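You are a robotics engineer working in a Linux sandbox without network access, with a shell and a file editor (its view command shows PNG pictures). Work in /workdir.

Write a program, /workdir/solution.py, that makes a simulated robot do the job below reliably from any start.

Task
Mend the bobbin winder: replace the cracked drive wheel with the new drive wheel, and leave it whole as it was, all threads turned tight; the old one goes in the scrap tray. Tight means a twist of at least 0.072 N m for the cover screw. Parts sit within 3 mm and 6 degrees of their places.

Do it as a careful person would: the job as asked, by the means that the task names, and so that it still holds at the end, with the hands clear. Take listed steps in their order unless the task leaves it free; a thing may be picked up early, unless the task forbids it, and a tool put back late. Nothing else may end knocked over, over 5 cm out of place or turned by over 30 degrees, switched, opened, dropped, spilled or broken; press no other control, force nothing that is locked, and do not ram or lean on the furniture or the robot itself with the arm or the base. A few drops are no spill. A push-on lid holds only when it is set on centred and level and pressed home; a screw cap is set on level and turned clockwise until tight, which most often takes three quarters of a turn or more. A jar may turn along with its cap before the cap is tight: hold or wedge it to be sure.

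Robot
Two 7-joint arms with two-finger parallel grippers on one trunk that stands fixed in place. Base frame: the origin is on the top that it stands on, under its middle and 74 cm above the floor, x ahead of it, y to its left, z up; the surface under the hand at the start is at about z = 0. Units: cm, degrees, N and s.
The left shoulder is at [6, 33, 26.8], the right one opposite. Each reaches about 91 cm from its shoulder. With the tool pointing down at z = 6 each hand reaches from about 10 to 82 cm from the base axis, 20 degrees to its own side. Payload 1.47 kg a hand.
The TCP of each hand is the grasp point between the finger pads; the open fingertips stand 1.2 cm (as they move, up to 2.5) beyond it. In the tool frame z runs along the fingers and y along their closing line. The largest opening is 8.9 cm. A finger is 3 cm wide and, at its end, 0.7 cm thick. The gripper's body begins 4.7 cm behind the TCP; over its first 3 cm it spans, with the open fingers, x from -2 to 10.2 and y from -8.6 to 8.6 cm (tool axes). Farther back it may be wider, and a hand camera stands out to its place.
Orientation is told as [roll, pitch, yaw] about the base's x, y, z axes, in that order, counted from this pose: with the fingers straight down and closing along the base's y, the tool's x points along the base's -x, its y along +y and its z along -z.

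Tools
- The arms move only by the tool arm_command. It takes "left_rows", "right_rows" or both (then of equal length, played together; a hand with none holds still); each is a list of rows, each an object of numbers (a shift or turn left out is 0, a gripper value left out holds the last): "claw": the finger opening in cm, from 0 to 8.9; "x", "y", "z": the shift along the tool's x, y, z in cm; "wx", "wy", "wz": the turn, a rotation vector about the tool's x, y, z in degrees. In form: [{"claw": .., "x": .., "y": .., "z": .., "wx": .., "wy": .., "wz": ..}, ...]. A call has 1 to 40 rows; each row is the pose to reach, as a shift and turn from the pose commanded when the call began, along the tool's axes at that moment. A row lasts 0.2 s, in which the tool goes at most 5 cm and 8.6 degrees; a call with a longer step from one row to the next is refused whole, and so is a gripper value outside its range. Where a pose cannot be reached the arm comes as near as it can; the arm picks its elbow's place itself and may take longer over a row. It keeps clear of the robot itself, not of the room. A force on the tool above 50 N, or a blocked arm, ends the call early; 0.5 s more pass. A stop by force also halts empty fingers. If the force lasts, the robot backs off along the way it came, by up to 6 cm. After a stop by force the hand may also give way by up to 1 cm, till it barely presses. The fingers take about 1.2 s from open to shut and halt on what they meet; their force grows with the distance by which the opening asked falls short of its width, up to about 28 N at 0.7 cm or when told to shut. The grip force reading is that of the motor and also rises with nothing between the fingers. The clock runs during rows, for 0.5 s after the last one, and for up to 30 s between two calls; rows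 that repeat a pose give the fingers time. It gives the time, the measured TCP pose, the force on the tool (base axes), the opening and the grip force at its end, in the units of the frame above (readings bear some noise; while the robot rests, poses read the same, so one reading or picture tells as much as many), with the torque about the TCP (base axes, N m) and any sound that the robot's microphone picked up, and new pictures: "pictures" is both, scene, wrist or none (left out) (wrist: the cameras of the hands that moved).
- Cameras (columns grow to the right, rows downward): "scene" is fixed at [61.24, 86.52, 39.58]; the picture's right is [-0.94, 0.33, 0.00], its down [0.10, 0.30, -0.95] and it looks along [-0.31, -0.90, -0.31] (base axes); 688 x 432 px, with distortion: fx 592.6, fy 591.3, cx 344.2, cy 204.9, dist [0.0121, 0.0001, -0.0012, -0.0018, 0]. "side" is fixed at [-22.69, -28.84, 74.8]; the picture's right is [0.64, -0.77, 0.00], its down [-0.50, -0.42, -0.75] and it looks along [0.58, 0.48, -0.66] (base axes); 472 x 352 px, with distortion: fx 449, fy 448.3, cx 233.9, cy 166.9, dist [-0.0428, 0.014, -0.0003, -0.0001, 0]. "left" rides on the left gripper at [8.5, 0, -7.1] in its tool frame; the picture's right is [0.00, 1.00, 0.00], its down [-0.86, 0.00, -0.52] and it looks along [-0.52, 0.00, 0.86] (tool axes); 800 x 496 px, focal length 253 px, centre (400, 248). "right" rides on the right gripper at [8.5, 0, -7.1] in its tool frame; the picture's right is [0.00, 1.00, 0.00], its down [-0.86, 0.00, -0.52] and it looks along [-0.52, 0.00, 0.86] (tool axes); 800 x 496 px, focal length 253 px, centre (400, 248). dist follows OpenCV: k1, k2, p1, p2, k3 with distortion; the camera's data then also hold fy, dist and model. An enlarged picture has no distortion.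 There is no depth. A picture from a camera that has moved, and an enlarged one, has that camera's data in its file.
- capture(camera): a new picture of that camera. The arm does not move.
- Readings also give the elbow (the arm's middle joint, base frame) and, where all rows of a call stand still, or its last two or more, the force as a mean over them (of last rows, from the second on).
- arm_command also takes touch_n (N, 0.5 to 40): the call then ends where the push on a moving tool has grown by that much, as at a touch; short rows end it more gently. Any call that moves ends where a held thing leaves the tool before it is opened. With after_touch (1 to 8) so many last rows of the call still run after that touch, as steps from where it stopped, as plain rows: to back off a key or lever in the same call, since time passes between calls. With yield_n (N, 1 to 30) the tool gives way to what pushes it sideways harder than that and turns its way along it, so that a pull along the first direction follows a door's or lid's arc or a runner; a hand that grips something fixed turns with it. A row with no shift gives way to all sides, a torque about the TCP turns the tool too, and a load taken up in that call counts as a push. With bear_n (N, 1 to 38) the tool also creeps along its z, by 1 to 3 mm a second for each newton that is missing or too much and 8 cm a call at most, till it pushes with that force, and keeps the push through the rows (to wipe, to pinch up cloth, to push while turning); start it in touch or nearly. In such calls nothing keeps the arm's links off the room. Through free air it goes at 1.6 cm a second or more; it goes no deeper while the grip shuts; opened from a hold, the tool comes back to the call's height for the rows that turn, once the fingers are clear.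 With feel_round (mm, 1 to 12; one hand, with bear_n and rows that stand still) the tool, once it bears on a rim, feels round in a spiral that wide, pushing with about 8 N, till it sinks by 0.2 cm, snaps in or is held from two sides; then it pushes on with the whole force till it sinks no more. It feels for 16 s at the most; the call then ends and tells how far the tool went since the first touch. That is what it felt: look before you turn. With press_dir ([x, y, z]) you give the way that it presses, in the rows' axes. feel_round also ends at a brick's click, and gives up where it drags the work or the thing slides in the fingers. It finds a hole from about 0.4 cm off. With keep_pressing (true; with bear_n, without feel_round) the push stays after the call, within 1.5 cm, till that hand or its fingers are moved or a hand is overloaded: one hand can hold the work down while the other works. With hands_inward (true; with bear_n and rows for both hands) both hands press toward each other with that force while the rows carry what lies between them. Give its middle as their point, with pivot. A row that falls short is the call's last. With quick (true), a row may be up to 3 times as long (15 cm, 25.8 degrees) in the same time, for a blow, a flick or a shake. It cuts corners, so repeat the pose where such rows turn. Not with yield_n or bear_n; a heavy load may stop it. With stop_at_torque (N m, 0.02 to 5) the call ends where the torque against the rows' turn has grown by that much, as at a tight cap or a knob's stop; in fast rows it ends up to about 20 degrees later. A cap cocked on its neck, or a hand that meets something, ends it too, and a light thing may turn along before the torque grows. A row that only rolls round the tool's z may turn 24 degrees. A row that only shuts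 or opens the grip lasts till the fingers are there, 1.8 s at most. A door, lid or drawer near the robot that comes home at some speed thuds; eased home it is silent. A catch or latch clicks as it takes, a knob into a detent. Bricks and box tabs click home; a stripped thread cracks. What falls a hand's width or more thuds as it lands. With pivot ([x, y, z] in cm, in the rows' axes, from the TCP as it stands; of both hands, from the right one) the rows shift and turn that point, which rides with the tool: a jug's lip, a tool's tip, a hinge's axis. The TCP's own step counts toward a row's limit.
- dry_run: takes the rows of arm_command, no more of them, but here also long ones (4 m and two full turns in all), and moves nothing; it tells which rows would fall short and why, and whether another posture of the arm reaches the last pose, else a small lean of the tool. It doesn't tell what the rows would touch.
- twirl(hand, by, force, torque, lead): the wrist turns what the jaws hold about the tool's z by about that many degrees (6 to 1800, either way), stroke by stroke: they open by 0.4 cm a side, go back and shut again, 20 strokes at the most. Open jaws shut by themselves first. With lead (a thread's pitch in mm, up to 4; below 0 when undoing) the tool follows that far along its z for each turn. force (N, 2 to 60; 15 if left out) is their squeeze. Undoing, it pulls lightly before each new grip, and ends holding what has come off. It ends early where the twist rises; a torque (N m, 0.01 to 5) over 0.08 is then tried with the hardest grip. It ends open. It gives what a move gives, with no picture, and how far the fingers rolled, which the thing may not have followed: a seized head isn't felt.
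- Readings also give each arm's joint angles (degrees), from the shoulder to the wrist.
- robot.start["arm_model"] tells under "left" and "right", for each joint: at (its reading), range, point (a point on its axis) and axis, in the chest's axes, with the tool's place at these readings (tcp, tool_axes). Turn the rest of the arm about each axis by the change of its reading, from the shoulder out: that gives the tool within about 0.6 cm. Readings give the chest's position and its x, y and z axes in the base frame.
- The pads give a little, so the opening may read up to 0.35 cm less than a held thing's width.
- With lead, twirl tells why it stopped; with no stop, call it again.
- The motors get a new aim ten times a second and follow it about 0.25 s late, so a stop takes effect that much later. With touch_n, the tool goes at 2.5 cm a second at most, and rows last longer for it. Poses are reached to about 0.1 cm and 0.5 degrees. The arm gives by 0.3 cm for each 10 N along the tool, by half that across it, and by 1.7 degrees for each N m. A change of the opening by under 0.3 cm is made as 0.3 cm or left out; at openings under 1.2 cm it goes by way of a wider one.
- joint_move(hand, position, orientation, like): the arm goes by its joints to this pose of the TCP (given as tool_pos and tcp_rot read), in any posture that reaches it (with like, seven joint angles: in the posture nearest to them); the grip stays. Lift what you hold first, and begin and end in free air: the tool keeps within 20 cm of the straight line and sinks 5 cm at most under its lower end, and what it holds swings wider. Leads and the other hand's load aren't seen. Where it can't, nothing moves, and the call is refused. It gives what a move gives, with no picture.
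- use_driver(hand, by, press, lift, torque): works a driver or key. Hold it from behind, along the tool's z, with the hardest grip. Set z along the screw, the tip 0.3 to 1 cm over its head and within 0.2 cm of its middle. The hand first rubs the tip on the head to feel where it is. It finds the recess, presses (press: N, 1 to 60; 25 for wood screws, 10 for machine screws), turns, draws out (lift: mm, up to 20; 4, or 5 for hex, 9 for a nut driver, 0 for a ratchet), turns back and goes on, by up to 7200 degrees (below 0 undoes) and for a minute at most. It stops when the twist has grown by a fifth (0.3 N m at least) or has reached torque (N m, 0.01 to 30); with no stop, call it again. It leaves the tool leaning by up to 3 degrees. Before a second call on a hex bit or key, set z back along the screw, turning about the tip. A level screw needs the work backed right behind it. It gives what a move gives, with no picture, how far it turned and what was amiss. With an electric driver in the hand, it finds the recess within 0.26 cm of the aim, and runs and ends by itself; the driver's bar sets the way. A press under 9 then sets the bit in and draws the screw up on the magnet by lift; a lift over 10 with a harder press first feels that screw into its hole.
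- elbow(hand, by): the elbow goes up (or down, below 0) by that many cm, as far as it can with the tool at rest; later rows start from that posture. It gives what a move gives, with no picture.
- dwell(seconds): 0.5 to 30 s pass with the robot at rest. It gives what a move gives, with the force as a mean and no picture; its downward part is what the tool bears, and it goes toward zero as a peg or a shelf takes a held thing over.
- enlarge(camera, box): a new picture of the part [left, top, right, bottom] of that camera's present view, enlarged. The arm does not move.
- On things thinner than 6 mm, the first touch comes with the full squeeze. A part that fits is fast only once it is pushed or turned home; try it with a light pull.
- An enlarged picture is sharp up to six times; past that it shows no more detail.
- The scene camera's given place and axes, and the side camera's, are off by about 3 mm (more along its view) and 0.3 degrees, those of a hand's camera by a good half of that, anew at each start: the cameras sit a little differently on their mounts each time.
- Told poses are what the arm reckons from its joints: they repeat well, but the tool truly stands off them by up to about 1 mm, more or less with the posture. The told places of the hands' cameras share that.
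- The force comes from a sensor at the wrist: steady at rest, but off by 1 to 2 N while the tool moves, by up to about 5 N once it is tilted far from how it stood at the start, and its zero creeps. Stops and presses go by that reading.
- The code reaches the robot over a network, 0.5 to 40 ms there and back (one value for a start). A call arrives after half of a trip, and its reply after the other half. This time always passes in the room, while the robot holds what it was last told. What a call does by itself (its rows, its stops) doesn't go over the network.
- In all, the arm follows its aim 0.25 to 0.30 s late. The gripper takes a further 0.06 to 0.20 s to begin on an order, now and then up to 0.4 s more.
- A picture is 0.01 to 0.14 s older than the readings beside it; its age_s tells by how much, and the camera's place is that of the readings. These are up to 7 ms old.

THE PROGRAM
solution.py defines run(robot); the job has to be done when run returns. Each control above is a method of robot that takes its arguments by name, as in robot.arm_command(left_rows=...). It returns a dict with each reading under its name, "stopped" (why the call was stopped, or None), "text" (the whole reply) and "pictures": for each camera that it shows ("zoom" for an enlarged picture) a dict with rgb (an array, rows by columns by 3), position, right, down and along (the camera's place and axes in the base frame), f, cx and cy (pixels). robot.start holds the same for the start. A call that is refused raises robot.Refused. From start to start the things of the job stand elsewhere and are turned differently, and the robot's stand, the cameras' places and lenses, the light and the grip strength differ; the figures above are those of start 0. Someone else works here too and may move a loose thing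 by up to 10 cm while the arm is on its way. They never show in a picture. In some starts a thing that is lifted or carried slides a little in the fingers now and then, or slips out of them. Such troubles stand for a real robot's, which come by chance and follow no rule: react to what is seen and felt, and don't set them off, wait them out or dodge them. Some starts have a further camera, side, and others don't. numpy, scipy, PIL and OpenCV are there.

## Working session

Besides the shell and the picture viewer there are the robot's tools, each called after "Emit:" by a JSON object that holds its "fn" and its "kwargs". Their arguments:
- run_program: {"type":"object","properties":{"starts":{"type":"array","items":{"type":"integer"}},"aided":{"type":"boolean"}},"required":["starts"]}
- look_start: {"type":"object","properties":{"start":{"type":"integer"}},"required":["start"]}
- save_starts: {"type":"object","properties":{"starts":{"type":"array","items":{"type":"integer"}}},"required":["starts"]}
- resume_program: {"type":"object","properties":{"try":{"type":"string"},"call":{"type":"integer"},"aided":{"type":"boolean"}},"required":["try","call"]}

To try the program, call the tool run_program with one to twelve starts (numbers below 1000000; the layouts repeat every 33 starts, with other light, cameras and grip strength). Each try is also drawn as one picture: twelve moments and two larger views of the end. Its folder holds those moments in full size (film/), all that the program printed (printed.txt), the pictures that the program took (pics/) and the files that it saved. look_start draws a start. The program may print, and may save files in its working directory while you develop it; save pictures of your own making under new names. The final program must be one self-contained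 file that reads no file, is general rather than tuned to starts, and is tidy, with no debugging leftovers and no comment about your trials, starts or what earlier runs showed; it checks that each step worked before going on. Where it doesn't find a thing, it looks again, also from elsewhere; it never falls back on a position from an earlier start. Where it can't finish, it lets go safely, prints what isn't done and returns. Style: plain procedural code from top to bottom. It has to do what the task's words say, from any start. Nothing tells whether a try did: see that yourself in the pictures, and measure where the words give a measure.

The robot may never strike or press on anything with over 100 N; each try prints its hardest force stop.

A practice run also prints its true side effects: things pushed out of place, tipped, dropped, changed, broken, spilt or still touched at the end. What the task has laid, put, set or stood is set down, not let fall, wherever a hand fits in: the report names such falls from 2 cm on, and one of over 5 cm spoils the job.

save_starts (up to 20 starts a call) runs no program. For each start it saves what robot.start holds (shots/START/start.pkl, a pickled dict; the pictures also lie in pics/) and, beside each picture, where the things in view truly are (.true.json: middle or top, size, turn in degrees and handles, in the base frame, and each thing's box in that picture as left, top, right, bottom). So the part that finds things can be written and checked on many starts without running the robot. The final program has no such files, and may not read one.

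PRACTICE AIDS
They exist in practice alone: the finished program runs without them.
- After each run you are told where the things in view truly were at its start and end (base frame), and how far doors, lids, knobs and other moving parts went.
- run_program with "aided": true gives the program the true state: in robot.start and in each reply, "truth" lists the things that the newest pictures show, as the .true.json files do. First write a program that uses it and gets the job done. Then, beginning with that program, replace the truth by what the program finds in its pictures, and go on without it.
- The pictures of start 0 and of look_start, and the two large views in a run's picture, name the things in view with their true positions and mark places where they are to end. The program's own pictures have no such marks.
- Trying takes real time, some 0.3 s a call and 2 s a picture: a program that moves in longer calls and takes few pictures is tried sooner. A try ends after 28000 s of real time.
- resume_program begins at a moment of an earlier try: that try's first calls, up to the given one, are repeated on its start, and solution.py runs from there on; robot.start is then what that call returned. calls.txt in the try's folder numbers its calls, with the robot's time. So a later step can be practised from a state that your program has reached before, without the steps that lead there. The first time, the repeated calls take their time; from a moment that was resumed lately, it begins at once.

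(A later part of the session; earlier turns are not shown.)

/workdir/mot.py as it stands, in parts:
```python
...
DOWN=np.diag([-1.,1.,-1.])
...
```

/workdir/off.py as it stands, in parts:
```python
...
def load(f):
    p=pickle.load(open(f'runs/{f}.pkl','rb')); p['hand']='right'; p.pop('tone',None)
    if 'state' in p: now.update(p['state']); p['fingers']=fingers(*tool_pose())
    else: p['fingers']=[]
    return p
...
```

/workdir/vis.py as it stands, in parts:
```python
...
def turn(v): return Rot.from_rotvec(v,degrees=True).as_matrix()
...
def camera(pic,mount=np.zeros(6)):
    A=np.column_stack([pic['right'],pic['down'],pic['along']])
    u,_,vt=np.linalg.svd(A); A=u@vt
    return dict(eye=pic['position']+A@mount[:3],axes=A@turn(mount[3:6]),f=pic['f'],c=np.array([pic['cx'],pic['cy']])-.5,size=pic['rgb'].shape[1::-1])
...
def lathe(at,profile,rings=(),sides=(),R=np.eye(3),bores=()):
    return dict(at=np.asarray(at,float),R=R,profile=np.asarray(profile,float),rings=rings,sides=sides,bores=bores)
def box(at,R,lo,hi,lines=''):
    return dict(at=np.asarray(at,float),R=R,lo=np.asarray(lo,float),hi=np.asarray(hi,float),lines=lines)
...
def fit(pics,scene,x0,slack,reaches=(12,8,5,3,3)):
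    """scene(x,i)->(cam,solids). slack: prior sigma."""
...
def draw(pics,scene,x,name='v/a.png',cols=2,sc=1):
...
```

View /workdir/v/a.png

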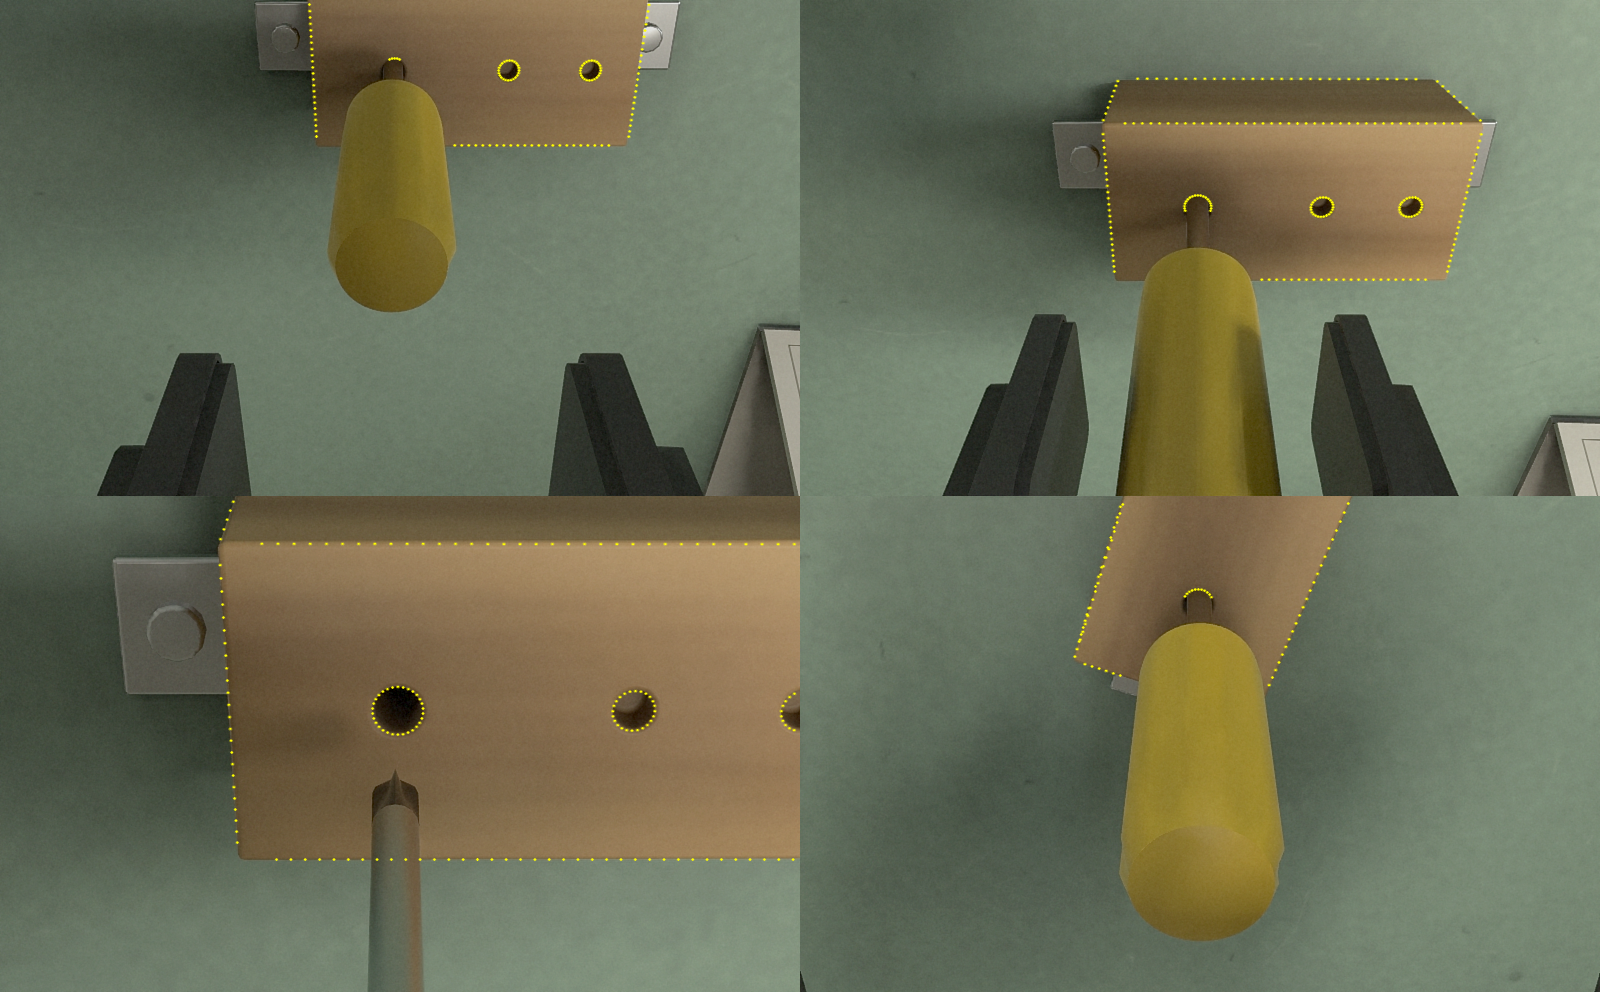

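```bash
cd /workdir && cat > cal7.py <<'E'
from vis import *
import pickle
from scipy.spatial.transform import Rotation as Rot
np.set_printoptions(precision=3,suppress=True,linewidth=200)
M=np.array([-0.044, -0.209,  0.318, -0.003,  0.047, -0.001]); DOWN=np.diag([-1.,1,-1])
pics=[pickle.load(open(f'runs/{f}.pkl','rb')) for f in ['009_start0/d0','009_start0/d1','019_start0/d1','019_start0/d2','019_start0/dh','020_start0/dh']]
names='rs z1 rh z2 rt z3 ra z0'.split()
x0=[.297,1.405,1.285,7.435,1.083,14.6,1.3,.5]+[0,0,0,0]*2+[.1,0,0,0,1]*2
sl=[.02,.1,.05,.2,.05,.1,.05,.02]+[.04,.04,1.5,1.5]*2+[.2,.1,.1,1,2]*2
def tool(p):
    s=p['state']; return np.array(s['right_tool_pos']),Rot.from_euler('xyz',s['right_tcp_rot'],degrees=True).as_matrix()@DOWN
def scene(x,i):
    rs,z1,rh,z2,rt,z3,ra,z0=x[:8]
    def D(at,R): return [lathe(at,[(.06,0),(.24,.35),(.24,1.1),(rs,z1),(rs,6.969),(.59,6.97),(rh,z2),(rh,14.1),(rt,z3)],[(rs,z1,30),(rh,z2,50),(rt,z3+.001,50)],[(rs,1.6,6,24),(ra,7.9,13.7,20)],R)]
    if i<4:
        a=x[8+4*(i//2):][:4]; R=turn([a[2],a[3],0]); at=np.array([33.97+a[0],-24.126+a[1],z0+2])-R@[0,0,2]
        return camera(pics[i],M),D(at,R)+[box([0,0,0],np.eye(3),[0,-50,0],[50,0,4.])]
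    a=x[16+5*(i-4):][:5]; p,R=tool(pics[i])
    return camera(pics[i],M),D(p+R@([0,0,12.3]+a[:3]),R@turn([a[3],a[4],0])@DOWN)+[box(p,R,[-1.55,1.25,-5],[1.55,2.6,2.55]),box(p,R,[-1.55,-2.6,-5],[1.55,-1.25,2.55])]
x,q=fit(pics,scene,x0,sl,(20,12,8,5,3,3)); print(q,fit.rms); print(dict(zip(names,np.round(x,3).tolist())),x[8:]); print(fit.sd)
draw(pics,scene,x)
E
python3 cal7.py
```

```text
0.90527950310559 0.31591586299017427
{'rs': 0.3, 'z1': 1.413, 'rh': 1.257, 'z2': 7.471, 'rt': 1.103, 'z3': 14.45, 'ra': 1.292, 'z0': 0.492} [ 0.007  0.015  0.203  1.311  0.032 -0.013  1.318  0.884  0.121  0.03  -0.013 -0.032  0.596  0.036  0.03  -0.056 -0.097  0.314]
[0.003 0.086 0.006 0.028 0.003 0.021 0.003 0.019 0.023 0.01  0.063 0.129 0.012 0.011 0.061 0.069 0.057 0.007 0.061 0.066 0.384 0.057 0.006 0.06  0.059 0.382]
```

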